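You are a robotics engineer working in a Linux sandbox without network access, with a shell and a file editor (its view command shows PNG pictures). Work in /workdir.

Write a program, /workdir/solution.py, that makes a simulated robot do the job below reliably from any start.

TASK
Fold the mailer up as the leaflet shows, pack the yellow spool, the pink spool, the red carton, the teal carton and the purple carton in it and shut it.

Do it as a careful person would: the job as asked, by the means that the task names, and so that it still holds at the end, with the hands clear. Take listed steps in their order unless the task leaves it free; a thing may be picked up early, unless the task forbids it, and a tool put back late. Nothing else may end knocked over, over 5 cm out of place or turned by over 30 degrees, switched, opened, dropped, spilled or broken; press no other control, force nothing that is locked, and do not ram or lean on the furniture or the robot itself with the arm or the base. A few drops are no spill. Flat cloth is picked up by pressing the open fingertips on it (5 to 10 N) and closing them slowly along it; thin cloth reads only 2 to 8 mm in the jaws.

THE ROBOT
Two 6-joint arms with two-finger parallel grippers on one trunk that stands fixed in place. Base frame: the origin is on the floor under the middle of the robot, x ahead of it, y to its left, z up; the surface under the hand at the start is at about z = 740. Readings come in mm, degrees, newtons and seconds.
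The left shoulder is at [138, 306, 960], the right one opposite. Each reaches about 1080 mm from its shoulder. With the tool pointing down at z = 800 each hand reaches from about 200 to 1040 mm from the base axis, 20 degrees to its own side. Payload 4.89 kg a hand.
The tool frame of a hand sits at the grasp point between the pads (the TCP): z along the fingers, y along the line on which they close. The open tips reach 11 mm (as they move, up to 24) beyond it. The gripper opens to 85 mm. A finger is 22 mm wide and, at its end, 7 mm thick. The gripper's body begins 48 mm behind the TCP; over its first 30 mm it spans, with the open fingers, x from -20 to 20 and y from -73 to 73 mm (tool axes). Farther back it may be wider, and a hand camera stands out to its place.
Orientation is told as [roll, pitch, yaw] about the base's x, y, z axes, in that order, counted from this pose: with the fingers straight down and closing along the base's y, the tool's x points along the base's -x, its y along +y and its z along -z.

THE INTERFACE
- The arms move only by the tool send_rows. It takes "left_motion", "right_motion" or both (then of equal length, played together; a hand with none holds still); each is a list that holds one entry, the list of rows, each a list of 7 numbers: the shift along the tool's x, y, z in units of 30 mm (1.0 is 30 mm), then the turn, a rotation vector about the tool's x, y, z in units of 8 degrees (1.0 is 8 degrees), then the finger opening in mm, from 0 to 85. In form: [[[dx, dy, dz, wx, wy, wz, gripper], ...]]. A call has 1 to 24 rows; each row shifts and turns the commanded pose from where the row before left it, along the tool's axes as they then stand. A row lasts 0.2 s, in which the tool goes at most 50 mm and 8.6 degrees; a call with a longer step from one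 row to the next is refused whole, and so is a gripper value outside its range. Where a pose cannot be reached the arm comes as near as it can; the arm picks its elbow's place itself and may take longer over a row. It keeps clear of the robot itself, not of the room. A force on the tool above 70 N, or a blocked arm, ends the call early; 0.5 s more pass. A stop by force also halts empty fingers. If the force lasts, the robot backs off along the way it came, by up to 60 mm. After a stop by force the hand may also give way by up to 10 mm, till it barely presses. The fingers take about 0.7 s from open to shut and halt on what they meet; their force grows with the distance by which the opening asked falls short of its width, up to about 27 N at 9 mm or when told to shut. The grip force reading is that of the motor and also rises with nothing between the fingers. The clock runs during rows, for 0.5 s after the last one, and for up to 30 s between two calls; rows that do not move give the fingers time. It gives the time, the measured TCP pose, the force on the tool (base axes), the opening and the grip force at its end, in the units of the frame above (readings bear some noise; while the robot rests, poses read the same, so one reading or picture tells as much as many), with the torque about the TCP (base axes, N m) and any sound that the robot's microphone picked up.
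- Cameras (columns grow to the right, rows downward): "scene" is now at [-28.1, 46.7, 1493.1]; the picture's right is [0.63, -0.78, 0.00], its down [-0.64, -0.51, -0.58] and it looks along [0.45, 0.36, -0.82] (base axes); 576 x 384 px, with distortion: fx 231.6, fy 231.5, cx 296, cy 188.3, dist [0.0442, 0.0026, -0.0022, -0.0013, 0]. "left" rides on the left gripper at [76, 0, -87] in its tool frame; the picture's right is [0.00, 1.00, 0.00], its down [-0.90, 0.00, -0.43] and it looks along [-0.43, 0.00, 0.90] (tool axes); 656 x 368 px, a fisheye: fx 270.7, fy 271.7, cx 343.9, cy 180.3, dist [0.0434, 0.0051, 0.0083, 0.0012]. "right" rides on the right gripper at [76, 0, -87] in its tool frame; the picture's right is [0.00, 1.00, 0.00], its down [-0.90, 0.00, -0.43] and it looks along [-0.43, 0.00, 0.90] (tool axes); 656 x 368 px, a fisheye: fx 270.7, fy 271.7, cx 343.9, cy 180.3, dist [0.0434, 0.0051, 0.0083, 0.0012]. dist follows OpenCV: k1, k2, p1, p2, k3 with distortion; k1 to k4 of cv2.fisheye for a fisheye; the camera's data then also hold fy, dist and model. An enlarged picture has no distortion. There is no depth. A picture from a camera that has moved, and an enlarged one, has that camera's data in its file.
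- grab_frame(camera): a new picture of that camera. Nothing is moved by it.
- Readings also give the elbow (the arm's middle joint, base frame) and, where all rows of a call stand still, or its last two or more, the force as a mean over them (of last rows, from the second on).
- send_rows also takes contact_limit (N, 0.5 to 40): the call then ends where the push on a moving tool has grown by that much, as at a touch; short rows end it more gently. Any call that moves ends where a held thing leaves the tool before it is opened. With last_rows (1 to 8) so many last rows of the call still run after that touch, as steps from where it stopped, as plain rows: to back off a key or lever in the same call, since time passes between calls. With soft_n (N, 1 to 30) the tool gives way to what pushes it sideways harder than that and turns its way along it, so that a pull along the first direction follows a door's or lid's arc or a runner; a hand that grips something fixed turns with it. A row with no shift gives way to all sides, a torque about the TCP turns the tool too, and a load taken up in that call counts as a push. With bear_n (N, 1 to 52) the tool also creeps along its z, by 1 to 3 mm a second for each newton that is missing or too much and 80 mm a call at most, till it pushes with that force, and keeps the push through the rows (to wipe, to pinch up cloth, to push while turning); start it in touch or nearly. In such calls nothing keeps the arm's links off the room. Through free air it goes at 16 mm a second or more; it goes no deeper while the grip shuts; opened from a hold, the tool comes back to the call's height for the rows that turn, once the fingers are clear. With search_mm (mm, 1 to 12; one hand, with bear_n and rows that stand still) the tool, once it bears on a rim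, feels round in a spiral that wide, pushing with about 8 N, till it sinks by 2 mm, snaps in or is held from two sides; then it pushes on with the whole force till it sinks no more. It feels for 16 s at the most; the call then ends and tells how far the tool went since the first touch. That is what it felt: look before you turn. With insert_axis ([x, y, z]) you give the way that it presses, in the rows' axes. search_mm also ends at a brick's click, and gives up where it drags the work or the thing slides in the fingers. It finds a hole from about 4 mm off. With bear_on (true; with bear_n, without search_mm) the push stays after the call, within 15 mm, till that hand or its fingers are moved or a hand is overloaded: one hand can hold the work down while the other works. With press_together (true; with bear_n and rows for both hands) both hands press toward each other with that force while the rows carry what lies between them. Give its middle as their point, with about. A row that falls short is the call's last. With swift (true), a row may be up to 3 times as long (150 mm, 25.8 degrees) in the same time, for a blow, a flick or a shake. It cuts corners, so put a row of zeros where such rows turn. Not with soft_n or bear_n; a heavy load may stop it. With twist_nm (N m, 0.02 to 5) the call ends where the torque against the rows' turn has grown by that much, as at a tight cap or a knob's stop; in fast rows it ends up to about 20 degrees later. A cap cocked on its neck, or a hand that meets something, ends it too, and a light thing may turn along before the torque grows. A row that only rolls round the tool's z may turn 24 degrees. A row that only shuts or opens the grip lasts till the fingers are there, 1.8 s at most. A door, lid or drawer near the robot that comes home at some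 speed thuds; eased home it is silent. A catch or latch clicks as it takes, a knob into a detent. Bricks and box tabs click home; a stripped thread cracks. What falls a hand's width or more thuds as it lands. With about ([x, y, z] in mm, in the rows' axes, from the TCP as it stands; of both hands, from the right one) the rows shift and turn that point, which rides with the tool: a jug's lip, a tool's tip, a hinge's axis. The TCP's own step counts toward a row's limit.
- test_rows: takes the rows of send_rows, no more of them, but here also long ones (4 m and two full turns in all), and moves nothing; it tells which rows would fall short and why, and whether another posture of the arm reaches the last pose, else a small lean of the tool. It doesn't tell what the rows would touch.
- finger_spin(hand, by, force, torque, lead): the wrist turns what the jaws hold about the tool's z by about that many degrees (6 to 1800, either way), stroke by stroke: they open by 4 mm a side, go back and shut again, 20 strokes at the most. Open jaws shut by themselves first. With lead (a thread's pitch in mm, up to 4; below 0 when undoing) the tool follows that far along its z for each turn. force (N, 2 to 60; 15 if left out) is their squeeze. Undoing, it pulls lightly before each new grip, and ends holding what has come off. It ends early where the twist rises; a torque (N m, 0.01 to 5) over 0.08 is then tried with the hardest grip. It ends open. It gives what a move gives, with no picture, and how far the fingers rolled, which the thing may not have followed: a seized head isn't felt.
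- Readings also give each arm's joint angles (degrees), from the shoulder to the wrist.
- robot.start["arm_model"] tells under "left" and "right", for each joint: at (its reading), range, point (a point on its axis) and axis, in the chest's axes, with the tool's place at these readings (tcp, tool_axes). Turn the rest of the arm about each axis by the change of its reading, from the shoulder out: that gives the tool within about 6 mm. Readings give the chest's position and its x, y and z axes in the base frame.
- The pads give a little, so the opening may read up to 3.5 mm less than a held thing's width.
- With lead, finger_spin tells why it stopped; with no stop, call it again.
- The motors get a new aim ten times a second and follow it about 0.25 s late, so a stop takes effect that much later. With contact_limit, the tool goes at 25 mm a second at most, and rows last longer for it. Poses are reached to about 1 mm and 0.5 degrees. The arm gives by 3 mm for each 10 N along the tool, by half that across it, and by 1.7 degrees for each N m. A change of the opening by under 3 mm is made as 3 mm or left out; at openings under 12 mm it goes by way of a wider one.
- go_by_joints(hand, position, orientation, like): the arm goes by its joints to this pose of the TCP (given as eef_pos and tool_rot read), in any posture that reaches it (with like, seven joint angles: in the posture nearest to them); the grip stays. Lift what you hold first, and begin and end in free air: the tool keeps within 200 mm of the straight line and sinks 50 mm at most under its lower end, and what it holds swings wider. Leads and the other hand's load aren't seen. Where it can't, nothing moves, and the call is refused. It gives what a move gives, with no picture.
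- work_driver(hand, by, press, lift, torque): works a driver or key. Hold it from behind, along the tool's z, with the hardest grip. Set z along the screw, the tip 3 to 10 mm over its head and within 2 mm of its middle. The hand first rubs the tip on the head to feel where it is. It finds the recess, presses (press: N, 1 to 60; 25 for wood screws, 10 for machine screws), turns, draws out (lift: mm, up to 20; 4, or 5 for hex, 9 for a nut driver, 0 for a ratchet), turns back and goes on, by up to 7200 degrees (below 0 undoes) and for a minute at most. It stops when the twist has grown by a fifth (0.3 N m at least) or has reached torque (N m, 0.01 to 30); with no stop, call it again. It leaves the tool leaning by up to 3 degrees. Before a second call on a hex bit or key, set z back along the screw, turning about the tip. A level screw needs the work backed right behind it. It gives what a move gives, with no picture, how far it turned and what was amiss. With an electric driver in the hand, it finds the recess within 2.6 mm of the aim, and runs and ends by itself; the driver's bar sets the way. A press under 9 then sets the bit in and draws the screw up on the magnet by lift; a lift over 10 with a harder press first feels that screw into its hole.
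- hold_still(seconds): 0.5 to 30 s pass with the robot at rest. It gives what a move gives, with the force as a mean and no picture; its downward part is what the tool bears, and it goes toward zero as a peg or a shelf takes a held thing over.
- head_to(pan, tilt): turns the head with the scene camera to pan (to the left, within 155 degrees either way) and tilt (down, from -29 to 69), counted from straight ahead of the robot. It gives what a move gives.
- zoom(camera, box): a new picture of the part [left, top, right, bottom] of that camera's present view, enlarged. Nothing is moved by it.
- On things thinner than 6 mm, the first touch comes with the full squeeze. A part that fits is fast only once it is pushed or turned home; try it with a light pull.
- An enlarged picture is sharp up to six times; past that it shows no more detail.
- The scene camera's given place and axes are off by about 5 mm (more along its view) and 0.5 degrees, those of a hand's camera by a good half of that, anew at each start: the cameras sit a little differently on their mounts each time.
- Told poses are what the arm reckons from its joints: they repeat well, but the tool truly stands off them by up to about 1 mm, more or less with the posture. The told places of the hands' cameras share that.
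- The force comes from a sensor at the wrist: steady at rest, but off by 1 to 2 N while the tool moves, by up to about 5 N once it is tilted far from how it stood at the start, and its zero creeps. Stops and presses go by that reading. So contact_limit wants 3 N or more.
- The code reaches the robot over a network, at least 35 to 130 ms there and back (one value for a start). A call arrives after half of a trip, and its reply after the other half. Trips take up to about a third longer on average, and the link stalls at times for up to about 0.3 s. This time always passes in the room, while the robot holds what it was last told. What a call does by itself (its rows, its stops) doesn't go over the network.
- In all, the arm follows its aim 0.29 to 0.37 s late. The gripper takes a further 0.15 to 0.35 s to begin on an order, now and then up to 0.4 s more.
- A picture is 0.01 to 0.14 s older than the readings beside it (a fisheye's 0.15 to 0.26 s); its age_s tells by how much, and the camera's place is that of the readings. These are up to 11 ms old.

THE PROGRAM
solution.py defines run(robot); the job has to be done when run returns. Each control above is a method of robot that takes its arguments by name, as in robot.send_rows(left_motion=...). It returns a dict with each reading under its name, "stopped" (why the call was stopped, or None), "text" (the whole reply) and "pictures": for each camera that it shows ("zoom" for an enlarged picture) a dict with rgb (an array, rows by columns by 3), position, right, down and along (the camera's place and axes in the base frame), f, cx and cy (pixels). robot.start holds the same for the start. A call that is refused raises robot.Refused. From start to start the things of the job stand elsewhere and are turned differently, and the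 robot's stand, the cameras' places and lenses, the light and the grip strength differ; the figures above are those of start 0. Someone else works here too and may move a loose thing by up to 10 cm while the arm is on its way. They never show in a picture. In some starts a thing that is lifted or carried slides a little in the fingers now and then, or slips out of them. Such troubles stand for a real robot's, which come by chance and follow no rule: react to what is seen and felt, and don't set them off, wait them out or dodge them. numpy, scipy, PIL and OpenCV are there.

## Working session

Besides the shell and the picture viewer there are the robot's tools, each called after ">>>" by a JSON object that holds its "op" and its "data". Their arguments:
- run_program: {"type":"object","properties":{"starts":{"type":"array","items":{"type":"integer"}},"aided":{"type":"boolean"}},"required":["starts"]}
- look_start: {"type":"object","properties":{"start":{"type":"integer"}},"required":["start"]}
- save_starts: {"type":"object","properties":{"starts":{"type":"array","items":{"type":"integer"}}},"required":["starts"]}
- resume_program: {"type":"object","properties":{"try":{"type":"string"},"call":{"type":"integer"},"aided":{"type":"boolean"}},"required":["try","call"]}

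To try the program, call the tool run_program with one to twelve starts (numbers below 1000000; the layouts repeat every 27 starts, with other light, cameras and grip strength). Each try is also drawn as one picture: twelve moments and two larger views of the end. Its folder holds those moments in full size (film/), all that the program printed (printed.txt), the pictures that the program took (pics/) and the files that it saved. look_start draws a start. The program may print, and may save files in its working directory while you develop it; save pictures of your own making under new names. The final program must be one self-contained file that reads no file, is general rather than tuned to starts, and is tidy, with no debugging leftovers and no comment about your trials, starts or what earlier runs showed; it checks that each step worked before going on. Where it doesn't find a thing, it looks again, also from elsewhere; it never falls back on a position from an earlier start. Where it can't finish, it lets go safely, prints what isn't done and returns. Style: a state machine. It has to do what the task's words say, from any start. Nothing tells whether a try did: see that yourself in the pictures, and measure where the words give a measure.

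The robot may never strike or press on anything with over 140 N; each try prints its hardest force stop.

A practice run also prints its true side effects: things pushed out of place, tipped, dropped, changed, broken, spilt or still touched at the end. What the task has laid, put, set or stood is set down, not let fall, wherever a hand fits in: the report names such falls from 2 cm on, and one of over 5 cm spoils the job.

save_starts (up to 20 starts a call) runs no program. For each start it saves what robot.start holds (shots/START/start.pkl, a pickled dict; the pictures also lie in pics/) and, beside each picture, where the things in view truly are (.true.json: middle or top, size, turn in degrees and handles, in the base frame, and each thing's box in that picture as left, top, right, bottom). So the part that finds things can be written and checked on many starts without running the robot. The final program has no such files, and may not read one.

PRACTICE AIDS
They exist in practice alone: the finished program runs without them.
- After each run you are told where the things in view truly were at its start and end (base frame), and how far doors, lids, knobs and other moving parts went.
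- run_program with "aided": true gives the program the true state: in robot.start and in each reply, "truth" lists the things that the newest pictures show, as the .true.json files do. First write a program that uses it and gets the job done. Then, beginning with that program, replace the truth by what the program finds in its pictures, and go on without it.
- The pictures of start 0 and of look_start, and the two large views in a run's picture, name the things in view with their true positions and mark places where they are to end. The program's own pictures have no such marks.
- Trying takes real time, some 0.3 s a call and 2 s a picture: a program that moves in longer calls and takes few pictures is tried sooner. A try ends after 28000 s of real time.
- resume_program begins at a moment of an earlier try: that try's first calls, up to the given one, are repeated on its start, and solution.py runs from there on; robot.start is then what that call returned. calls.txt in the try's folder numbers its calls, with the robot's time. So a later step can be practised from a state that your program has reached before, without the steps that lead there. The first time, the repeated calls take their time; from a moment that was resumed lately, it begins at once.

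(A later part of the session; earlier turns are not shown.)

>>> {"op": "run_program", "data": {"starts": [275,279,282,285,292,293,296,237,110,271], "aided": true}}

```text
start 275: the program ran to its end; ended at 935 s after 523 calls; force stops 0; side effects: none; picture: runs/062_start275/film.png
truly, at the start (base frame, mm): mailer middle [427.0, 375.0, 741.0], turned -94.0 degrees; yellow spool middle [429.0, 692.0, 748.0], turned 7.0 degrees; mailer inside top [429.0, 375.0, 743.0], turned -94.0 degrees; pink spool middle [294.0, 643.0, 748.0], turned -54.0 degrees; red carton middle [362.0, 133.0, 748.0], turned 16.0 degrees; teal carton middle [453.0, 112.0, 748.0], turned -51.0 degrees; purple carton middle [691.0, 163.0, 748.0], turned 179.0 degrees; mailer right back ear middle [515.0, 244.0, 741.0], turned to 0.0 degrees (shut 90.0, open 0.0); mailer right lid wing middle [609.0, 248.0, 741.0], turned to 0.0 degrees (shut 90.0, open 0.0); mailer right side middle [420.0, 249.0, 741.0], turned to 0.0 degrees (shut 90.0, open 0.0); bell sinker middle [405.0, 960.0, 753.0], turned -90.0 degrees; bell sinker middle [405.0, 1030.0, 753.0], turned -90.0 degrees; mailer right front ear middle [322.0, 256.0, 741.0], turned to -0.0 degrees (shut 90.0, open 0.0); bell sinker middle [405.0, 1100.0, 753.0], turned -90.0 degrees; mailer lid middle [613.0, 363.0, 741.0], turned to -0.0 degrees (shut 90.0, open 0.0); mailer back wall middle [523.0, 369.0, 741.0], turned to -0.0 degrees (shut 90.0, open 0.0)
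truly, at the end (base frame, mm): mailer left lid wing middle [458.0, 278.0, 774.0], turned to 94.8 degrees (shut 90.0, open 0.0); mailer left side middle [453.0, 283.0, 766.0], turned to 89.9 degrees (shut 90.0, open 0.0)
truly, parts that move: mailer right back ear turns from 90 (shut) to 0 (open) degrees: 0 at the start, -67.7 to 165.7 on the way, 90.7 at the end; mailer right lid wing turns from 90 (shut) to 0 (open) degrees: 0 at the start, 0 to 159.5 on the way, 92.5 at the end; mailer right side turns from 90 (shut) to 0 (open) degrees: 0 at the start, 0 to 157.6 on the way, 89.9 at the end; mailer right front ear turns from 90 (shut) to 0 (open) degrees: -0 at the start, -67.7 to 145.8 on the way, 89.6 at the end; mailer lid turns from 90 (shut) to 0 (open) degrees: -0 at the start, -0.1 to 90.5 on the way, 90.5 at the end; mailer back wall turns from 90 (shut) to 0 (open) degrees: -0 at the start, -0 to 90.7 on the way, 87.3 at the end; mailer left front ear turns from 90 (shut) to 0 (open) degrees: -0 at the start, -68.1 to 144 on the way, 89.6 at the end; mailer left side turns from 90 (shut) to 0 (open) degrees: 0 at the start, 0 to 157.6 on the way, 89.9 at the end
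Trouble trying to make room to work: stopped in row 6 (left hand): the held thing left the tool; the commanded pose is now the measured one.

start 279: the program ran to its end; ended at 809 s after 477 calls; force stops 0; side effects: none; picture: runs/062_start279/film.png
truly, at the start (base frame, mm): mailer middle [722.0, -98.0, 741.0], turned -112.0 degrees; yellow spool middle [734.0, 134.0, 748.0], turned 34.0 degrees; mailer inside top [723.0, -99.0, 743.0], turned -112.0 degrees; pink spool middle [786.0, 273.0, 748.0], turned -106.0 degrees; red carton middle [417.0, -195.0, 748.0], turned -58.0 degrees; teal carton middle [429.0, -308.0, 748.0], turned -12.0 degrees; purple carton middle [473.0, -83.0, 748.0], turned 134.0 degrees; mailer right back ear middle [764.0, -250.0, 741.0], turned to 0.0 degrees (shut 90.0, open 0.0); mailer right side middle [675.0, -215.0, 741.0], turned to 0.0 degrees (shut 90.0, open 0.0); mailer left front ear middle [678.0, 55.0, 741.0], turned to -0.0 degrees (shut 90.0, open 0.0); mailer right lid wing middle [855.0, -275.0, 741.0], turned to 0.0 degrees (shut 90.0, open 0.0); mailer right front ear middle [585.0, -178.0, 741.0], turned to -0.0 degrees (shut 90.0, open 0.0); mailer left side middle [769.0, 19.0, 741.0], turned to 0.0 degrees (shut 90.0, open 0.0); mailer inner wall middle [583.0, -42.0, 741.0], turned to -0.0 degrees (shut 90.0, open 0.0); mailer wall top middle [608.0, -52.0, 741.0], turned to -0.0 degrees (shut 90.0, open 0.0); mailer front wall middle [633.0, -63.0, 741.0], turned to -0.0 degrees (shut 90.0, open 0.0)
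truly, at the end (base frame, mm): mailer middle [585.0, -115.0, 741.0], turned -96.0 degrees
truly, parts that move: mailer right back ear turns from 90 (shut) to 0 (open) degrees: 0 at the start, -68.7 to 164.6 on the way, 89.4 at the end; mailer right side turns from 90 (shut) to 0 (open) degrees: 0 at the start, 0 to 157.8 on the way, 89.9 at the end; mailer left front ear turns from 90 (shut) to 0 (open) degrees: -0 at the start, -62.5 to 145.5 on the way, 89.6 at the end; mailer right lid wing turns from 90 (shut) to 0 (open) degrees: 0 at the start, 0 to 161.2 on the way, 93.6 at the end; mailer right front ear turns from 90 (shut) to 0 (open) degrees: -0 at the start, -68.7 to 144.5 on the way, 89.6 at the end; mailer left side turns from 90 (shut) to 0 (open) degrees: 0 at the start, 0 to 156 on the way, 89.9 at the end; mailer inner wall turns from 90 (shut) to 0 (open) degrees: -0 at the start, -0 to 109 on the way, 89.3 at the end; mailer wall top turns from 90 (shut) to 0 (open) degrees: -0 at the start, -0 to 97.1 on the way, 89.8 at the end

start 282: the program ran to its end; ended at 821 s after 497 calls; force stops 0; side effects: none; picture: runs/062_start282/film.png
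truly, at the start (base frame, mm): mailer middle [587.0, 353.0, 741.0], turned -54.0 degrees; yellow spool middle [507.0, 595.0, 748.0], turned -47.0 degrees; mailer inside top [588.0, 354.0, 743.0], turned -54.0 degrees; pink spool middle [371.0, 529.0, 748.0], turned -120.0 degrees; red carton middle [579.0, 55.0, 748.0], turned -107.0 degrees; teal carton middle [431.0, 72.0, 748.0], turned 156.0 degrees; purple carton middle [758.0, 126.0, 748.0], turned -62.0 degrees; mailer left front ear middle [434.0, 397.0, 741.0], turned to -0.0 degrees (shut 90.0, open 0.0); mailer left side middle [513.0, 455.0, 741.0], turned to 0.0 degrees (shut 90.0, open 0.0); mailer left back ear middle [590.0, 510.0, 741.0], turned to 0.0 degrees (shut 90.0, open 0.0); mailer front wall middle [509.0, 297.0, 741.0], turned to -0.0 degrees (shut 90.0, open 0.0); mailer wall top middle [487.0, 281.0, 741.0], turned to -0.0 degrees (shut 90.0, open 0.0); mailer inner wall middle [466.0, 265.0, 741.0], turned to -0.0 degrees (shut 90.0, open 0.0); mailer back wall middle [664.0, 409.0, 741.0], turned to -0.0 degrees (shut 90.0, open 0.0); mailer left lid wing middle [672.0, 557.0, 741.0], turned to 0.0 degrees (shut 90.0, open 0.0); mailer right front ear middle [582.0, 194.0, 741.0], turned to -0.0 degrees (shut 90.0, open 0.0)
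truly, at the end (base frame, mm): mailer left side middle [504.0, 174.0, 766.0], turned to 90.0 degrees (shut 90.0, open 0.0); mailer left lid wing middle [511.0, 171.0, 770.0], turned to 94.3 degrees (shut 90.0, open 0.0)
truly, parts that move: mailer left front ear turns from 90 (shut) to 0 (open) degrees: -0 at the start, -63.2 to 145.3 on the way, 89.6 at the end; mailer left side turns from 90 (shut) to 0 (open) degrees: 0 at the start, 0 to 156.2 on the way, 90 at the end; mailer left back ear turns from 90 (shut) to 0 (open) degrees: 0 at the start, -63.2 to 163.9 on the way, 89.4 at the end; mailer front wall turns from 90 (shut) to 0 (open) degrees: -0 at the start, -0.1 to 90.7 on the way, 89.4 at the end; mailer wall top turns from 90 (shut) to 0 (open) degrees: -0 at the start, -0 to 93.9 on the way, 90.6 at the end; mailer inner wall turns from 90 (shut) to 0 (open) degrees: -0 at the start, -0 to 109.3 on the way, 88.5 at the end; mailer back wall turns from 90 (shut) to 0 (open) degrees: -0 at the start, -0 to 90.7 on the way, 87.5 at the end; mailer left lid wing turns from 90 (shut) to 0 (open) degrees: 0 at the start, 0 to 163.6 on the way, 94.3 at the end

start 285: the program ran to its end; ended at 901 s after 521 calls; force stops 0; side effects: none; picture: runs/062_start285/film.png
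truly, at the start (base frame, mm): mailer middle [675.0, 67.0, 741.0], turned 17.0 degrees; yellow spool middle [833.0, 251.0, 748.0], turned 171.0 degrees; mailer inside top [674.0, 68.0, 743.0], turned 17.0 degrees; pink spool middle [895.0, 195.0, 748.0], turned 71.0 degrees; red carton middle [456.0, -34.0, 748.0], turned -164.0 degrees; teal carton middle [620.0, -204.0, 748.0], turned 4.0 degrees; purple carton middle [407.0, -76.0, 748.0], turned -47.0 degrees; mailer inner wall middle [718.0, -77.0, 741.0], turned to -0.0 degrees (shut 90.0, open 0.0); mailer left front ear middle [582.0, -63.0, 741.0], turned to -0.0 degrees (shut 90.0, open 0.0); mailer wall top middle [710.0, -51.0, 741.0], turned to -0.0 degrees (shut 90.0, open 0.0); mailer lid flap middle [596.0, 327.0, 741.0], turned to 0.0 degrees (shut 90.0, open 0.0); mailer front wall middle [702.0, -25.0, 741.0], turned to -0.0 degrees (shut 90.0, open 0.0); mailer right lid wing middle [731.0, 281.0, 741.0], turned to 0.0 degrees (shut 90.0, open 0.0); light switch rocker middle [943.0, -236.0, 1243.0], turned to 7.0 degrees (shut -7.0, open 7.0); mailer lid middle [621.0, 245.0, 741.0], turned to -0.0 degrees (shut 90.0, open 0.0); mailer left side middle [554.0, 30.0, 741.0], turned to 0.0 degrees (shut 90.0, open 0.0)
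truly, at the end (base frame, mm): mailer middle [618.0, 37.0, 741.0], turned -36.0 degrees
truly, parts that move: mailer inner wall turns from 90 (shut) to 0 (open) degrees: -0 at the start, -0 to 109 on the way, 91.9 at the end; mailer left front ear turns from 90 (shut) to 0 (open) degrees: -0 at the start, -68 to 145.4 on the way, 89.6 at the end; mailer wall top turns from 90 (shut) to 0 (open) degrees: -0 at the start, -0 to 93.9 on the way, 87.3 at the end; mailer lid flap turns from 90 (shut) to 0 (open) degrees: 0 at the start, 0 to 97.8 on the way, 87.9 at the end; mailer front wall turns from 90 (shut) to 0 (open) degrees: -0 at the start, -0.1 to 90.6 on the way, 89.4 at the end; mailer right lid wing turns from 90 (shut) to 0 (open) degrees: 0 at the start, 0 to 154.8 on the way, 89.6 at the end; light switch rocker turns from -7 (shut) to 7 (open) degrees: 7 at the start, 7 to 7 on the way, 7 at the end; mailer lid turns from 90 (shut) to 0 (open) degrees: -0 at the start, -0 to 91.5 on the way, 91.5 at the end

start 292: the program ran to its end; ended at 882 s after 534 calls; force stops 0; side effects: none; picture: runs/062_start292/film.png
truly, at the start (base frame, mm): mailer middle [635.0, 385.0, 741.0], turned 61.0 degrees; yellow spool middle [376.0, 691.0, 748.0], turned 107.0 degrees; mailer inside top [633.0, 386.0, 743.0], turned 61.0 degrees; pink spool middle [589.0, 645.0, 748.0], turned -84.0 degrees; red carton middle [372.0, 273.0, 748.0], turned 180.0 degrees; teal carton middle [576.0, 102.0, 748.0], turned 97.0 degrees; purple carton middle [397.0, 158.0, 748.0], turned 63.0 degrees; mailer lid middle [472.0, 477.0, 741.0], turned to 0.0 degrees (shut 90.0, open 0.0); mailer lid flap middle [397.0, 519.0, 741.0], turned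 to 0.0 degrees (shut 90.0, open 0.0); mailer left lid wing middle [413.0, 378.0, 741.0], turned to 0.0 degrees (shut 90.0, open 0.0); mailer back wall middle [551.0, 432.0, 741.0], turned to -0.0 degrees (shut 90.0, open 0.0); mailer left back ear middle [490.0, 323.0, 741.0], turned to 0.0 degrees (shut 90.0, open 0.0); mailer right lid wing middle [526.0, 578.0, 741.0], turned to 0.0 degrees (shut 90.0, open 0.0); mailer right back ear middle [613.0, 541.0, 741.0], turned to 0.0 degrees (shut 90.0, open 0.0); mailer left side middle [573.0, 276.0, 741.0], turned to 0.0 degrees (shut 90.0, open 0.0); mailer right side middle [696.0, 495.0, 741.0], turned to 0.0 degrees (shut 90.0, open 0.0)
truly, at the end (base frame, mm): mailer middle [517.0, 196.0, 741.0], turned -64.0 degrees; mailer left lid wing middle [479.0, 285.0, 772.0], turned to 92.1 degrees (shut 90.0, open 0.0); mailer left side middle [473.0, 288.0, 766.0], turned to 90.0 degrees (shut 90.0, open 0.0)
truly, parts that move: mailer lid turns from 90 (shut) to 0 (open) degrees: 0 at the start, 0 to 91.9 on the way, 91.9 at the end; mailer lid flap turns from 90 (shut) to 0 (open) degrees: 0 at the start, 0 to 98.4 on the way, 87.6 at the end; mailer left lid wing turns from 90 (shut) to 0 (open) degrees: 0 at the start, 0 to 159.9 on the way, 92.1 at the end; mailer back wall turns from 90 (shut) to 0 (open) degrees: -0 at the start, -0.2 to 90.7 on the way, 87.3 at the end; mailer left back ear turns from 90 (shut) to 0 (open) degrees: 0 at the start, -64.7 to 163.9 on the way, 89.4 at the end; mailer right lid wing turns from 90 (shut) to 0 (open) degrees: 0 at the start, -0.1 to 161.8 on the way, 93.2 at the end; mailer right back ear turns from 90 (shut) to 0 (open) degrees: 0 at the start, -69.8 to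 164.5 on the way, 89.4 at the end; mailer left side turns from 90 (shut) to 0 (open) degrees: 0 at the start, 0 to 156.6 on the way, 90 at the end

start 293: the program ran to its end; ended at 948 s after 562 calls; force stops 0; side effects: none; picture: runs/062_start293/film.png
truly, at the start (base frame, mm): mailer middle [776.0, 58.0, 741.0], turned -159.0 degrees; yellow spool middle [983.0, 252.0, 748.0], turned -49.0 degrees; mailer inside top [776.0, 57.0, 743.0], turned -159.0 degrees; pink spool middle [834.0, 255.0, 748.0], turned 116.0 degrees; red carton middle [553.0, -198.0, 748.0], turned -24.0 degrees; teal carton middle [533.0, -53.0, 748.0], turned 162.0 degrees; purple carton middle [627.0, -153.0, 748.0], turned -162.0 degrees; mailer right back ear middle [692.0, -75.0, 741.0], turned to 0.0 degrees (shut 90.0, open 0.0); mailer right lid wing middle [735.0, -159.0, 741.0], turned to 0.0 degrees (shut 90.0, open 0.0); mailer right side middle [658.0, 14.0, 741.0], turned to 0.0 degrees (shut 90.0, open 0.0); mailer back wall middle [810.0, -31.0, 741.0], turned to -0.0 degrees (shut 90.0, open 0.0); mailer lid middle [842.0, -116.0, 741.0], turned to -0.0 degrees (shut 90.0, open 0.0); mailer right front ear middle [624.0, 105.0, 741.0], turned to -0.0 degrees (shut 90.0, open 0.0); mailer inner wall middle [723.0, 199.0, 741.0], turned to -0.0 degrees (shut 90.0, open 0.0); mailer lid flap middle [872.0, -196.0, 741.0], turned to 0.0 degrees (shut 90.0, open 0.0); mailer wall top middle [732.0, 174.0, 741.0], turned to -0.0 degrees (shut 90.0, open 0.0)
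truly, at the end (base frame, mm): mailer middle [638.0, -127.0, 741.0], turned -48.0 degrees; mailer wall top middle [587.0, -173.0, 790.0], turned to 81.9 degrees (shut 90.0, open 0.0)
truly, parts that move: mailer right back ear turns from 90 (shut) to 0 (open) degrees: 0 at the start, -59.2 to 163.8 on the way, 89.4 at the end; mailer right lid wing turns from 90 (shut) to 0 (open) degrees: 0 at the start, 0 to 159 on the way, 91.9 at the end; mailer right side turns from 90 (shut) to 0 (open) degrees: 0 at the start, 0 to 155 on the way, 89.9 at the end; mailer back wall turns from 90 (shut) to 0 (open) degrees: -0 at the start, -0.1 to 90.7 on the way, 87.3 at the end; mailer lid turns from 90 (shut) to 0 (open) degrees: -0 at the start, -0 to 92.1 on the way, 92.1 at the end; mailer right front ear turns from 90 (shut) to 0 (open) degrees: -0 at the start, -59.2 to 144.9 on the way, 89.6 at the end; mailer inner wall turns from 90 (shut) to 0 (open) degrees: -0 at the start, -0 to 108.9 on the way, 97.2 at the end; mailer lid flap turns from 90 (shut) to 0 (open) degrees: 0 at the start, 0 to 95.6 on the way, 87.4 at the end

start 296: the program ran to its end; ended at 824 s after 486 calls; force stops 0; side effects: none; picture: runs/062_start296/film.png
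truly, at the start (base frame, mm): mailer middle [693.0, -156.0, 741.0], turned 151.0 degrees; yellow spool middle [890.0, 164.0, 748.0], turned -114.0 degrees; mailer inside top [692.0, -158.0, 743.0], turned 151.0 degrees; pink spool middle [766.0, 142.0, 748.0], turned 90.0 degrees; red carton middle [536.0, 93.0, 748.0], turned -142.0 degrees; teal carton middle [441.0, -175.0, 748.0], turned -171.0 degrees; purple carton middle [462.0, -53.0, 748.0], turned 131.0 degrees; light switch rocker middle [943.0, -307.0, 1243.0], turned to 7.0 degrees (shut -7.0, open 7.0); mailer back wall middle [647.0, -240.0, 741.0], turned to -0.0 degrees (shut 90.0, open 0.0); mailer lid middle [603.0, -319.0, 741.0], turned to 0.0 degrees (shut 90.0, open 0.0); mailer left back ear middle [757.0, -300.0, 741.0], turned to 0.0 degrees (shut 90.0, open 0.0); mailer left lid wing middle [702.0, -378.0, 741.0], turned to 0.0 degrees (shut 90.0, open 0.0); mailer left side middle [803.0, -217.0, 741.0], turned to 0.0 degrees (shut 90.0, open 0.0); mailer right back ear middle [537.0, -179.0, 741.0], turned to 0.0 degrees (shut 90.0, open 0.0); mailer right lid wing middle [501.0, -266.0, 741.0], turned to 0.0 degrees (shut 90.0, open 0.0); mailer lid flap middle [561.0, -395.0, 741.0], turned to 0.0 degrees (shut 90.0, open 0.0)
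truly, at the end (base frame, mm): mailer middle [515.0, -152.0, 741.0], turned -117.0 degrees; mailer right lid wing middle [475.0, -239.0, 774.0], turned to 92.3 degrees (shut 90.0, open 0.0); mailer right side middle [469.0, -242.0, 766.0], turned to 89.9 degrees (shut 90.0, open 0.0)
truly, parts that move: light switch rocker turns from -7 (shut) to 7 (open) degrees: 7 at the start, 7 to 7 on the way, 7 at the end; mailer back wall turns from 90 (shut) to 0 (open) degrees: -0 at the start, -0 to 90.7 on the way, 87.2 at the end; mailer lid turns from 90 (shut) to 0 (open) degrees: 0 at the start, 0 to 90.8 on the way, 90.8 at the end; mailer left back ear turns from 90 (shut) to 0 (open) degrees: 0 at the start, -58.8 to 165.6 on the way, 89.4 at the end; mailer left lid wing turns from 90 (shut) to 0 (open) degrees: 0 at the start, 0 to 158 on the way, 91.3 at the end; mailer left side turns from 90 (shut) to 0 (open) degrees: 0 at the start, 0 to 154.9 on the way, 89.9 at the end; mailer right back ear turns from 90 (shut) to 0 (open) degrees: 0 at the start, -57.4 to 164 on the way, 89.4 at the end; mailer right lid wing turns from 90 (shut) to 0 (open) degrees: 0 at the start, 0 to 159.7 on the way, 92.3 at the end

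start 237: the program ran to its end; ended at 1107 s after 626 calls; force stops 0; side effects: none; picture: runs/062_start237/film.png
truly, at the start (base frame, mm): mailer middle [694.0, -53.0, 741.0], turned -128.0 degrees; yellow spool middle [907.0, 35.0, 748.0], turned -155.0 degrees; mailer inside top [695.0, -54.0, 743.0], turned -128.0 degrees; pink spool middle [817.0, 191.0, 748.0], turned 136.0 degrees; red carton middle [444.0, -71.0, 748.0], turned -97.0 degrees; teal carton middle [473.0, -277.0, 748.0], turned 106.0 degrees; purple carton middle [539.0, -218.0, 748.0], turned -178.0 degrees; mailer inner wall middle [575.0, 39.0, 741.0], turned to -0.0 degrees (shut 90.0, open 0.0); mailer wall top middle [596.0, 22.0, 741.0], turned to -0.0 degrees (shut 90.0, open 0.0); mailer right side middle [617.0, -153.0, 741.0], turned to 0.0 degrees (shut 90.0, open 0.0); mailer right back ear middle [693.0, -210.0, 741.0], turned to 0.0 degrees (shut 90.0, open 0.0); mailer left front ear middle [693.0, 106.0, 741.0], turned to -0.0 degrees (shut 90.0, open 0.0); mailer front wall middle [618.0, 5.0, 741.0], turned to -0.0 degrees (shut 90.0, open 0.0); mailer right front ear middle [540.0, -93.0, 741.0], turned to -0.0 degrees (shut 90.0, open 0.0); mailer right lid wing middle [774.0, -259.0, 741.0], turned to 0.0 degrees (shut 90.0, open 0.0); light switch rocker middle [943.0, -307.0, 1243.0], turned to 7.0 degrees (shut -7.0, open 7.0)
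truly, at the end (base frame, mm): mailer middle [605.0, -112.0, 741.0], turned -92.0 degrees; yellow spool middle [631.0, -40.0, 751.0], turned -175.0 degrees; mailer inside top [607.0, -112.0, 743.0], turned -92.0 degrees; pink spool middle [817.0, 191.0, 748.0], turned 136.0 degrees; red carton middle [603.0, -109.0, 751.0], turned -92.0 degrees; teal carton middle [566.0, -111.0, 751.0], turned 89.0 degrees; purple carton middle [645.0, -120.0, 751.0], turned -96.0 degrees
truly, parts that move: mailer inner wall turns from 90 (shut) to 0 (open) degrees: -0 at the start, -0 to 109.2 on the way, 87.3 at the end; mailer wall top turns from 90 (shut) to 0 (open) degrees: -0 at the start, -0 to 96.8 on the way, 91.8 at the end; mailer right side turns from 90 (shut) to 0 (open) degrees: 0 at the start, 0 to 157.4 on the way, 89.9 at the end; mailer right back ear turns from 90 (shut) to 0 (open) degrees: 0 at the start, -67.1 to 164.9 on the way, 93.9 at the end; mailer left front ear turns from 90 (shut) to 0 (open) degrees: -0 at the start, -65.8 to 145.5 on the way, 89.6 at the end; mailer front wall turns from 90 (shut) to 0 (open) degrees: -0 at the start, -0.1 to 90.6 on the way, 89.4 at the end; mailer right front ear turns from 90 (shut) to 0 (open) degrees: -0 at the start, -67.2 to 144.5 on the way, 89.6 at the end; mailer right lid wing turns from 90 (shut) to 0 (open) degrees: 0 at the start, 0 to 159.1 on the way, 92.1 at the end
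Trouble trying to pack the things: stopped in row 15 (left hand): the held thing left the tool; the commanded pose is now the measured one.
Trouble trying to make room to work: the yellow spool cannot be gripped.
Trouble trying to make room to work: the yellow spool cannot be gripped.
Trouble trying to make room to work: the yellow spool cannot be gripped.
Trouble trying to pack the things: the yellow spool cannot be gripped.
Trouble trying to pack the things: the yellow spool cannot be gripped.
Trouble trying to make room to work: the yellow spool cannot be gripped.
Trouble trying to make room to work: the yellow spool cannot be gripped.
Not done: pack the things, shut the lid.

start 110: the program ran to its end; ended at 826 s after 478 calls; force stops 0; side effects: none; picture: runs/062_start110/film.png
truly, at the start (base frame, mm): mailer middle [673.0, 45.0, 741.0], turned -137.0 degrees; yellow spool middle [812.0, 258.0, 748.0], turned -116.0 degrees; mailer inside top [674.0, 44.0, 743.0], turned -137.0 degrees; pink spool middle [952.0, 188.0, 748.0], turned -91.0 degrees; red carton middle [299.0, -112.0, 748.0], turned -108.0 degrees; teal carton middle [452.0, -68.0, 748.0], turned 93.0 degrees; purple carton middle [641.0, -209.0, 748.0], turned 85.0 degrees; mailer right back ear middle [646.0, -110.0, 741.0], turned to 0.0 degrees (shut 90.0, open 0.0); mailer right side middle [581.0, -40.0, 741.0], turned to 0.0 degrees (shut 90.0, open 0.0); mailer right lid wing middle [717.0, -172.0, 741.0], turned to 0.0 degrees (shut 90.0, open 0.0); mailer left front ear middle [699.0, 202.0, 741.0], turned to -0.0 degrees (shut 90.0, open 0.0); mailer right front ear middle [515.0, 31.0, 741.0], turned to -0.0 degrees (shut 90.0, open 0.0); mailer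 inner wall middle [571.0, 155.0, 741.0], turned to -0.0 degrees (shut 90.0, open 0.0); mailer back wall middle [738.0, -25.0, 741.0], turned to -0.0 degrees (shut 90.0, open 0.0); mailer wall top middle [590.0, 135.0, 741.0], turned to -0.0 degrees (shut 90.0, open 0.0); mailer front wall middle [608.0, 115.0, 741.0], turned to -0.0 degrees (shut 90.0, open 0.0)
truly, at the end (base frame, mm): mailer middle [545.0, -2.0, 741.0], turned -57.0 degrees; mailer left lid wing middle [496.0, 81.0, 772.0], turned to 91.8 degrees (shut 90.0, open 0.0); mailer left side middle [490.0, 83.0, 766.0], turned to 89.2 degrees (shut 90.0, open 0.0)
truly, parts that move: mailer right back ear turns from 90 (shut) to 0 (open) degrees: 0 at the start, -59.2 to 164.3 on the way, 89.4 at the end; mailer right side turns from 90 (shut) to 0 (open) degrees: 0 at the start, 0 to 154.9 on the way, 89.2 at the end; mailer right lid wing turns from 90 (shut) to 0 (open) degrees: 0 at the start, 0 to 156.8 on the way, 90.5 at the end; mailer left front ear turns from 90 (shut) to 0 (open) degrees: -0 at the start, -59.5 to 145.5 on the way, 89.6 at the end; mailer right front ear turns from 90 (shut) to 0 (open) degrees: -0 at the start, -59.2 to 144.5 on the way, 89.6 at the end; mailer inner wall turns from 90 (shut) to 0 (open) degrees: -0 at the start, -0 to 122.9 on the way, 93.3 at the end; mailer back wall turns from 90 (shut) to 0 (open) degrees: -0 at the start, -0 to 90.7 on the way, 87.3 at the end; mailer wall top turns from 90 (shut) to 0 (open) degrees: -0 at the start, -0 to 89.3 on the way, 85.9 at the end

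start 271: the program ran to its end; ended at 814 s after 477 calls; force stops 0; side effects: none; picture: runs/062_start271/film.png
truly, at the start (base frame, mm): mailer middle [646.0, -77.0, 741.0], turned -149.0 degrees; yellow spool middle [834.0, 93.0, 748.0], turned -141.0 degrees; mailer inside top [647.0, -79.0, 743.0], turned -149.0 degrees; pink spool middle [747.0, 142.0, 748.0], turned -74.0 degrees; red carton middle [392.0, -172.0, 748.0], turned -146.0 degrees; teal carton middle [480.0, -215.0, 748.0], turned 124.0 degrees; purple carton middle [436.0, -350.0, 748.0], turned -161.0 degrees; mailer right lid wing middle [645.0, -299.0, 741.0], turned to 0.0 degrees (shut 90.0, open 0.0); mailer right back ear middle [588.0, -223.0, 741.0], turned to 0.0 degrees (shut 90.0, open 0.0); mailer inner wall middle [569.0, 52.0, 741.0], turned to -0.0 degrees (shut 90.0, open 0.0); mailer lid middle [742.0, -237.0, 741.0], turned to -0.0 degrees (shut 90.0, open 0.0); mailer wall top middle [583.0, 29.0, 741.0], turned to -0.0 degrees (shut 90.0, open 0.0); mailer back wall middle [696.0, -159.0, 741.0], turned to -0.0 degrees (shut 90.0, open 0.0); mailer lid flap middle [786.0, -311.0, 741.0], turned to 0.0 degrees (shut 90.0, open 0.0); mailer front wall middle [597.0, 5.0, 741.0], turned to -0.0 degrees (shut 90.0, open 0.0); mailer right side middle [539.0, -142.0, 741.0], turned to 0.0 degrees (shut 90.0, open 0.0)
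truly, at the end (base frame, mm): mailer middle [599.0, -142.0, 741.0], turned -108.0 degrees
truly, parts that move: mailer right lid wing turns from 90 (shut) to 0 (open) degrees: 0 at the start, 0 to 158 on the way, 91.6 at the end; mailer right back ear turns from 90 (shut) to 0 (open) degrees: 0 at the start, -63.3 to 164.9 on the way, 89.4 at the end; mailer inner wall turns from 90 (shut) to 0 (open) degrees: -0 at the start, -0 to 109.1 on the way, 87.6 at the end; mailer lid turns from 90 (shut) to 0 (open) degrees: -0 at the start, -0 to 91.3 on the way, 91.3 at the end; mailer wall top turns from 90 (shut) to 0 (open) degrees: -0 at the start, -0 to 96.6 on the way, 91.5 at the end; mailer back wall turns from 90 (shut) to 0 (open) degrees: -0 at the start, -0 to 90.7 on the way, 87.2 at the end; mailer lid flap turns from 90 (shut) to 0 (open) degrees: 0 at the start, 0 to 99.2 on the way, 88 at the end; mailer front wall turns from 90 (shut) to 0 (open) degrees: -0 at the start, -0.1 to 90.6 on the way, 89.4 at the end
```

```bash
cd /workdir; dev/sm 062 | cut -c1-200 | grep -v Trouble; for d in runs/062_start*; do echo $(grep "tuck_flap" $d/log.txt | sed -n '6,10p' | grep -o "bw=[0-9]*\|lid=[0-9]*\|lf=[0-9]*" | tr '\n' ' '); done; dev/lg 062 237 | grep -n "held thing" | head -2;  dev/lg 062 237 | awk '/held thing/{f=1} f' | grep -v "park\|let_go" | sed -E 's/\| (bw|fw|iw|lbe|lfe|llw|ls|rbe|rfe|rlw|rs|wt)[^s]*( |$)//; s/ ?(bw|fw|iw|lbe|lfe|llw|ls|lf|rbe|rfe|rlw|rs|wt)=[0-9]+//g' | cut -c1-260 | head -70
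```

```text
== 062_start110 |  bw=87 fw=89 iw=93 lbe=89 lfe=90 llw=92 ls=89 lid=92 lf=88 rbe=89 rfe=90 rlw=90 rs=89 wt=86
== 062_start237 |  bw=35 fw=89 iw=87 lbe=95 lfe=90 llw=94 ls=92 lf=49 rbe=94 rfe=90 rlw=92 rs=90 wt=92
     !! FAILED pack_item stopped in row 15 (left hand): the held thing left the tool; the commanded pose is now the measured one
     !! FAILED lay_flat the yellow spool cannot be gripped
     !! FAILED arrange the yellow spool cannot be gripped
     !! FAILED lay_flat the yellow spool cannot be gripped
     !! FAILED arrange the yellow spool cannot be gripped
     !! FAILED lay_flat the yellow spool cannot be gripped
     !! FAILED arrange the yellow spool cannot be gripped
     !! FAILED pick the yellow spool cannot be gripped
     !! FAILED pack_item the yellow spool cannot be gripped
     !! FAILED pick the yellow spool cannot be gripped
     !! FAILED pack_item the yellow spool cannot be gripped
     !! FAILED pick the yellow spool cannot be gripped
     !! FAILED put_aside the yellow spool cannot be gripped
     !! FAILED arrange the yellow spool cannot be gripped
     !! FAILED pick the yellow spool cannot be gripped
     !! FAILED put_aside the yellow spool cannot be gripped
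     !! FAILED arrange the yellow spool cannot be gripped
     Not done: pack the things, shut the lid.
== 062_start271 |  bw=87 fw=89 iw=88 lbe=89 lfe=90 llw=91 ls=90 lid=91 lf=88 rbe=89 rfe=90 rlw=92 rs=90 wt=92
== 062_start275 |  bw=87 fw=89 iw=95 lbe=91 lfe=90 llw=95 ls=90 lid=90 lf=89 rbe=91 rfe=90 rlw=92 rs=90 wt=84
     !! FAILED put_aside stopped in row 6 (left hand): the held thing left the tool; the commanded pose is now the measured one
     !! FAILED arrange stopped in row 6 (left hand): the held thing left the tool; the commanded pose is now the measured one
== 062_start279 |  bw=87 fw=89 iw=89 lbe=89 lfe=90 llw=91 ls=90 lid=92 lf=87 rbe=89 rfe=90 rlw=94 rs=90 wt=90
== 062_start282 |  bw=88 fw=89 iw=88 lbe=89 lfe=90 llw=95 ls=90 lid=94 lf=86 rbe=89 rfe=90 rlw=91 rs=90 wt=91
== 062_start285 |  bw=87 fw=89 iw=92 lbe=89 lfe=90 llw=92 ls=90 lid=92 lf=88 rbe=89 rfe=90 rlw=90 rs=90 wt=87
== 062_start292 |  bw=87 fw=89 iw=94 lbe=89 lfe=90 llw=93 ls=90 lid=92 lf=88 rbe=89 rfe=90 rlw=93 rs=90 wt=85
== 062_start293 |  bw=87 fw=89 iw=97 lbe=89 lfe=90 llw=92 ls=90 lid=92 lf=87 rbe=89 rfe=90 rlw=92 rs=90 wt=82
== 062_start296 |  bw=87 fw=89 iw=93 lbe=89 lfe=90 llw=91 ls=90 lid=91 lf=88 rbe=89 rfe=90 rlw=92 rs=90 wt=86
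bw=91 lid=64 lf=49 bw=88 lid=70 lf=92 bw=86 lid=76 lf=98 bw=86 lid=78 lf=98 bw=86 lid=83 lf=92

bw=91 lid=64 lf=49 bw=88 lid=70 lf=93 bw=87 lid=75 lf=98 bw=88 lid=76 lf=99 bw=86 lid=83 lf=92
bw=91 lid=64 lf=50 bw=88 lid=70 lf=94 bw=88 lid=73 lf=102 bw=89 lid=75 lf=102 bw=89 lid=80 lf=95
bw=91 lid=66 lf=50 bw=87 lid=71 lf=93 bw=86 lid=76 lf=98 bw=86 lid=78 lf=99 bw=86 lid=83 lf=92
bw=91 lid=67 lf=50 bw=87 lid=72 lf=93 bw=86 lid=77 lf=97 bw=86 lid=80 lf=99 bw=87 lid=86 lf=92
bw=91 lid=66 lf=49 bw=88 lid=71 lf=92 bw=86 lid=77 lf=98 bw=86 lid=79 lf=98 bw=87 lid=84 lf=92
bw=91 lid=63 lf=49 bw=88 lid=71 lf=92 bw=86 lid=76 lf=96 bw=87 lid=78 lf=98 bw=86 lid=82 lf=92
bw=91 lid=65 lf=49 bw=88 lid=70 lf=91 bw=87 lid=75 lf=95 bw=87 lid=78 lf=96 bw=87 lid=84 lf=92
bw=91 lid=64 lf=49 bw=88 lid=70 lf=92 bw=87 lid=75 lf=98 bw=88 lid=77 lf=98 bw=87 lid=83 lf=93
308: 400 667.8 carry:1785 l[-58.8 1.1 57.5] F[-0.3 1.1 -0.5] w45.2 | bw=39 fw=89 iw=87 lbe=94 lfe=90 llw=94 ls=90 rfe=90 wt=92 stopped in row 15 (left hand): the held thing left the tool; the comma 
309:!! FAILED pack_item stopped in row 15 (left hand): the held thing left the tool
 400 667.8 carry:1785 l[-58.8 1.1 57.5] F[-0.3 1.1 -0.5] w45.2 stopped in row 15 (left hand): the held thing left the tool; the comma 
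!! FAILED pack_item stopped in row 15 (left hand): the held thing left the tool
## arrange call 402 t 672.5 cpu 105
## search_item yellow spool call 404 t 672.5 cpu 105
## lay_flat yellow spool call 407 t 672.5 cpu 105
 409 682.4 look_over:1676 r[-17.5 58.1 108.6] F[0.5 -0.5 0.7] w85.3 
 411 686.1 look_over:1676 r[-24.2 12.4 108.4] F[-0.9 0.4 0.] w85.3 
 413 691.4 look_over:1676 r[-84.1 43.7 108.5] F[0.6 -0.1 -0.8] w85.3 
 fallen yellow spool [652.1 -35.5 760.5] -21 18 truth {'name': 'yellow spool', 'centre': [652.0, -37.0, 761.0], 'size': [50.0, 50.0, 17.0], 'yaw': -172.0, 'tilt': 156, 'foot_top_z': [739.0, 783.0]}
 415 701.4 lay_flat:1872 r[-58.2 36.6 95.1] F[-0.8 -0.1 0.6] w65.3 
 416 703.3 lay_flat:1872 r[-54.5 36. 93.1] F[-0.7 -0.1 0.4] w65.3 
 417 704.1 take:1754 r[-55.1 36.2 58.5] F[0.7 0.1 0.7] w65.3 
 418 706.6 take:1755 r[-54.9 36.4 13.2] F[0.5 0. 0.6] w65.3 
 419 713.2 take:1757 r[-55. 35.8 14.1] F[0.3 0.3 3.5] w53.3 
 420 715.3 take:1759 r[-54.9 36. 13.4] F[0.3 -0.1 0.2] w65.3 
!! FAILED lay_flat the yellow spool cannot be gripped
!! FAILED arrange the yellow spool cannot be gripped
## arrange call 422 t 720.5 cpu 110
## search_item yellow spool call 424 t 720.5 cpu 111
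## lay_flat yellow spool call 427 t 720.5 cpu 111
 429 726.0 look_over:1676 r[-27.2 61. 109.1] F[1. -0.4 0.5] w85.3 
 431 729.7 look_over:1676 r[-35.8 15. 109.4] F[-0.2 0.7 -0.3] w85.3 
 433 735.0 look_over:1676 r[-93.9 49.7 108.8] F[-0.1 -0.3 -0.8] w85.3 
 fallen yellow spool [650. -33.8 760.6] 79 17 truth {'name': 'yellow spool', 'centre': [651.0, -35.0, 760.0], 'size': [50.0, 50.0, 17.0], 'yaw': -174.0, 'tilt': 157, 'foot_top_z': [739.0, 781.0]}
 436 747.8 lay_flat:1872 l[-57.2 41.7 92.5] F[0.4 0.1 0.1] w65.5 
 437 748.6 take:1754 l[-56.7 42.7 59.] F[-0.2 0.2 0.5] w65.5 
 438 751.1 take:1755 l[-56.7 43.4 13.5] F[-0.1 -0. 0.7] w65.5 
 439 757.7 take:1757 l[-57. 42.6 14.4] F[-0.1 1.3 2.7] w52.8 
 440 759.8 take:1759 l[-57. 42.8 13.3] F[-0. -0.2 0.2] w65.5 
!! FAILED lay_flat the yellow spool cannot be gripped
!! FAILED arrange the yellow spool cannot be gripped
## arrange call 442 t 765.1 cpu 115
## search_item yellow spool call 444 t 765.1 cpu 116
## lay_flat yellow spool call 447 t 765.1 cpu 116
 449 775.0 look_over:1676 r[-29.8 58.5 109.6] F[1. -0.5 0.7] w84.8 
 451 778.7 look_over:1676 r[-39.1 13.8 110.3] F[-0.6 0.8 -0.3] w84.8 
 453 784.0 look_over:1676 r[-97.3 48.5 109.8] F[0.3 0. -0.5] w84.8 
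 fallen yellow spool [648. -31.5 760.3] 73 15 truth {'name': 'yellow spool', 'centre': [649.0, -33.0, 760.0], 'size': [50.0, 50.0, 17.0], 'yaw': -176.0, 'tilt': 158, 'foot_top_z': [740.0, 781.0]}
 456 797.8 lay_flat:1872 l[-58.2 41.1 94.] F[-0.2 -0.8 0.1] w65.3 
 457 798.7 take:1754 l[-59.1 41.6 59.8] F[0.2 -0. 0.] w65.3 
 458 801.1 take:1755 l[-58.5 41.2 14.3] F[0.1 0.4 0.2] w65.3 
 459 807.8 take:1757 l[-58.3 41.4 15.6] F[0.2 1. 2.4] w53.3 
 460 810.0 take:1759 l[-58.6 41.4 14.4] F[0.1 0.3 0.3] w64.7 
!! FAILED lay_flat the yellow spool cannot be gripped
!! FAILED arrange the yellow spool cannot be gripped
## arrange call 462 t 815.3 cpu 121
## search_item yellow spool call 464 t 815.3 cpu 122
## lay_flat yellow spool call 467 t 815.3 cpu 122
 469 825.0 look_over:1676 r[-34.1 49.4 109.4] F[1.2 -0.3 0.9] w85.3 
 471 828.7 look_over:1676 r[-53.4 7.4 109.2] F[-1. 0.4 -0.4] w85.3 
 473 834.0 look_over:1676 r[-101.5 55. 109.] F[0. -0.3 -0.7] w85.3 
 fallen yellow spool [647.2 -28.3 752.5] 40 0 truth {'name': 'yellow spool', 'centre': [648.0, -30.0, 751.0], 'size': [50.0, 50.0, 17.0], 'yaw': -176.0, 'tilt': 180, 'foot_top_z': [743.0, 760.0]}
## pack_item call 474 t 834.0 cpu 124
## pick yellow spool call 474 t 834.0 cpu 124
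 475 841.5 pick:1742 r[-73.9 42.5 87.1] F[-0.3 0.5 0.7] w72.3 
 476 843.7 pick:1742 r[-67.5 39.9 82.] F[-0.4 0.2 0.4] w72.3 
 fit yellow spool right [646.2 -29.3 0.] 0.9 [-1.8 0.7]
 478 845.7 pick:1745 r[-66.8 39.1 26.7] F[0.4 -0.1 0.2] w72.3 
 fit yellow spool right [646.2 -29.3 0.] 0.88 [-1.8 0.7]
 480 846.6 take:1754 r[-66.8 39.1 26.7] F[0.3 -0.3 0.7] w72.3 
 481 848.3 take:1755 r[-66.6 39.2 2.5] F[0.5 0. 0.5] w72.3 
 482 854.9 take:1757 r[-66.6 38.8 2.] F[0.6 -0.3 0.2] w52.5 
 483 857.0 take:1759 r[-66.6 38.8 2.] F[0.7 0.3 0.5] w72.3 
 484 859.1 pick:1742 r[-66.7 39.3 82.3] F[0.6 -0. -0.4] w72.3 
 fit yellow spool right [644.2 -28.3 0.] 0.89 [-0.8 0.7]
 486 861.0 pick:1745 r[-67.7 37.2 26.1] F[-0.1 0.1 1.1] w72.3 
 fit yellow spool right [644.2 -28.3 0.] 0.89 [-0.8 0.7]
 488 861.9 take:1754 r[-67.7 37.1 26.2] F[-0.2 -0. 0.7] w72.3 
 489 863.6 take:1755 r[-67.7 37.2 1.8] F[0.2 0. 0.9] w72.3 
 490 870.2 take:1757 r[-67.5 37.3 2.1] F[-0.1 0.7 1.] w52.8 
```

View /workdir/runs/062_start237/film.png

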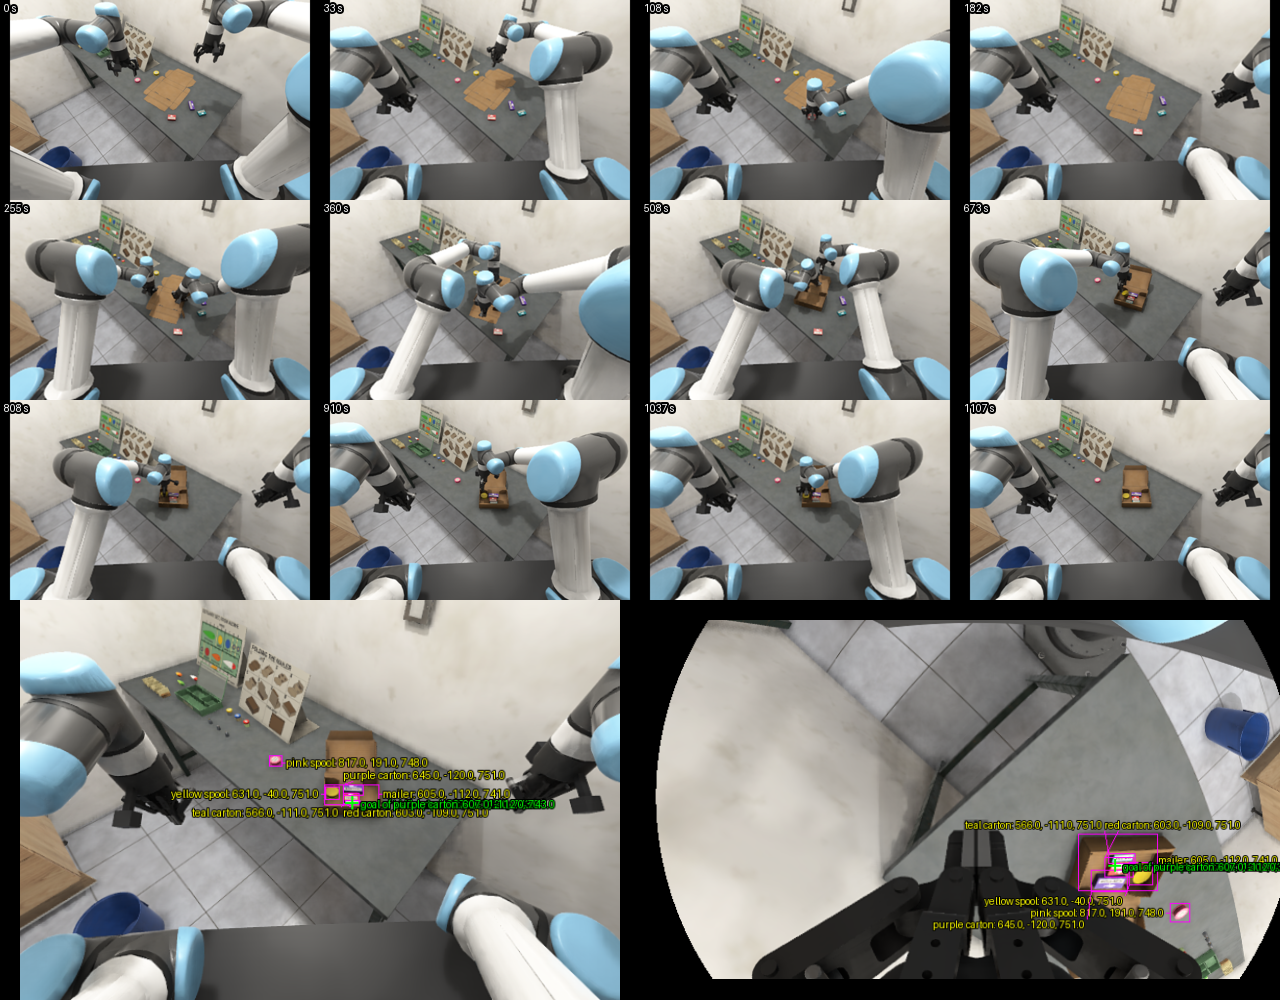

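```bash
cd /workdir && cat src/b_arm.py | sed -n 1,80p | grep -n "TIP\|def \|HAND_BALLS" | head -30; sed -n '/def tip_depth/,/^$/p' src/b_arm.py; dev/lg 062 275 | grep -B6 -A14 "held thing" | sed -E 's/ ?(bw|fw|iw|lbe|lfe|llw|ls|lf|rbe|rfe|rlw|rs|wt)=[0-9]+//g' | cut -c1-220 | head -30
```

```text
5:TIP = vec(0, 0, 23.8)
6:HAND_BALLS = 17
10:def shoulder(hand):
14:def tip_depth(opening):
19:def dot(a, b):
23:def solve_arm(hand, tcp, axes):
46:def hand_balls(opening):
57:def arm_balls(hand, tcp, axes, opening):
74:def ball_gap(a, b):
79:def joint_room(joints):
def tip_depth(opening):
    """How far the fingertips reach beyond the TCP."""
    return -33.1 + math.sqrt(57.2 ** 2 - (opening / 2 - 5.5) ** 2)

 fit teal carton left [453. 111. 128.] 0.83 [0. -1.]
 43 121.6 take:1754 l[261.1 44.5 25.2] F[-0. 0.2 0.4] w58.4 | 
 44 123.4 take:1755 l[262. 44.4 1.3] F[0.5 -0.1 0.7] w58.4 | 
 45 125.8 take:1757 l[261.9 44.4 1.4] F[0.2 -0.1 0.8] w35.6 | 
 46 126.8 take:1762 l[261.7 44.2 13.] F[0. -0.2 -0.4] w35.6 | 
 items teal[453. 111. 128.]e[0. -1.]
 47 131.0 carry:1785 l[298.1 199.2 12.8] F[0. -0.2 0.4] w31.2 | stopped in row 6 (left hand): the held thing left the tool; the comman 
!! FAILED put_aside stopped in row 6 (left hand): the held thing left the tool
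!! FAILED arrange stopped in row 6 (left hand): the held thing left the tool
 48 134.4 let_go:1567 l[298.1 199.4 99.9] F[-0.1 -0.1 0.1] w53.2 | 
 49 136.6 let_go:1567 r[679.5 -63.2 299.6] F[0.8 0.3 -0.9] w0.0 | 
## arrange call 49 t 136.6 cpu 54
## search_item teal carton call 51 t 136.6 cpu 54
## lay_flat teal carton call 54 t 136.6 cpu 57
 55 145.2 look_over:1676 l[237.3 125.7 109.2] F[0.8 -0.1 0.8] w85.2 | 
 57 150.8 look_over:1676 l[241.8 57.3 109.] F[-0.6 1.1 -0.6] w85.2 | 
 59 154.7 look_over:1676 l[284.4 76.7 109.1] F[-1.2 -0.7 -0.1] w85.2 | 
 fallen teal carton [501.8 115. 750.2] 137 0 truth {'name': 'teal carton', 'centre': [502.0, 115.0, 748.0], 'size': [52.0, 36.0, 17.0], 'yaw': -42.0, 'tilt': 0, 'foot_top_z': [740.0, 757.0]}
## put_aside teal carton call 60 t 154.7 cpu 60
## pick teal carton call 60 t 154.7 cpu 65
 61 167.4 pick:1742 l[254.4 91.1 80.9] F[1.5 -0.5 0.5] w58.0 | 
 fit teal carton left [501.8 115. 136.] 0.84 [-0.2 -0.]
 63 169.8 pick:1745 l[254.6 91.1 25.] F[-0.7 0.5 0.] w58.0 | 
```

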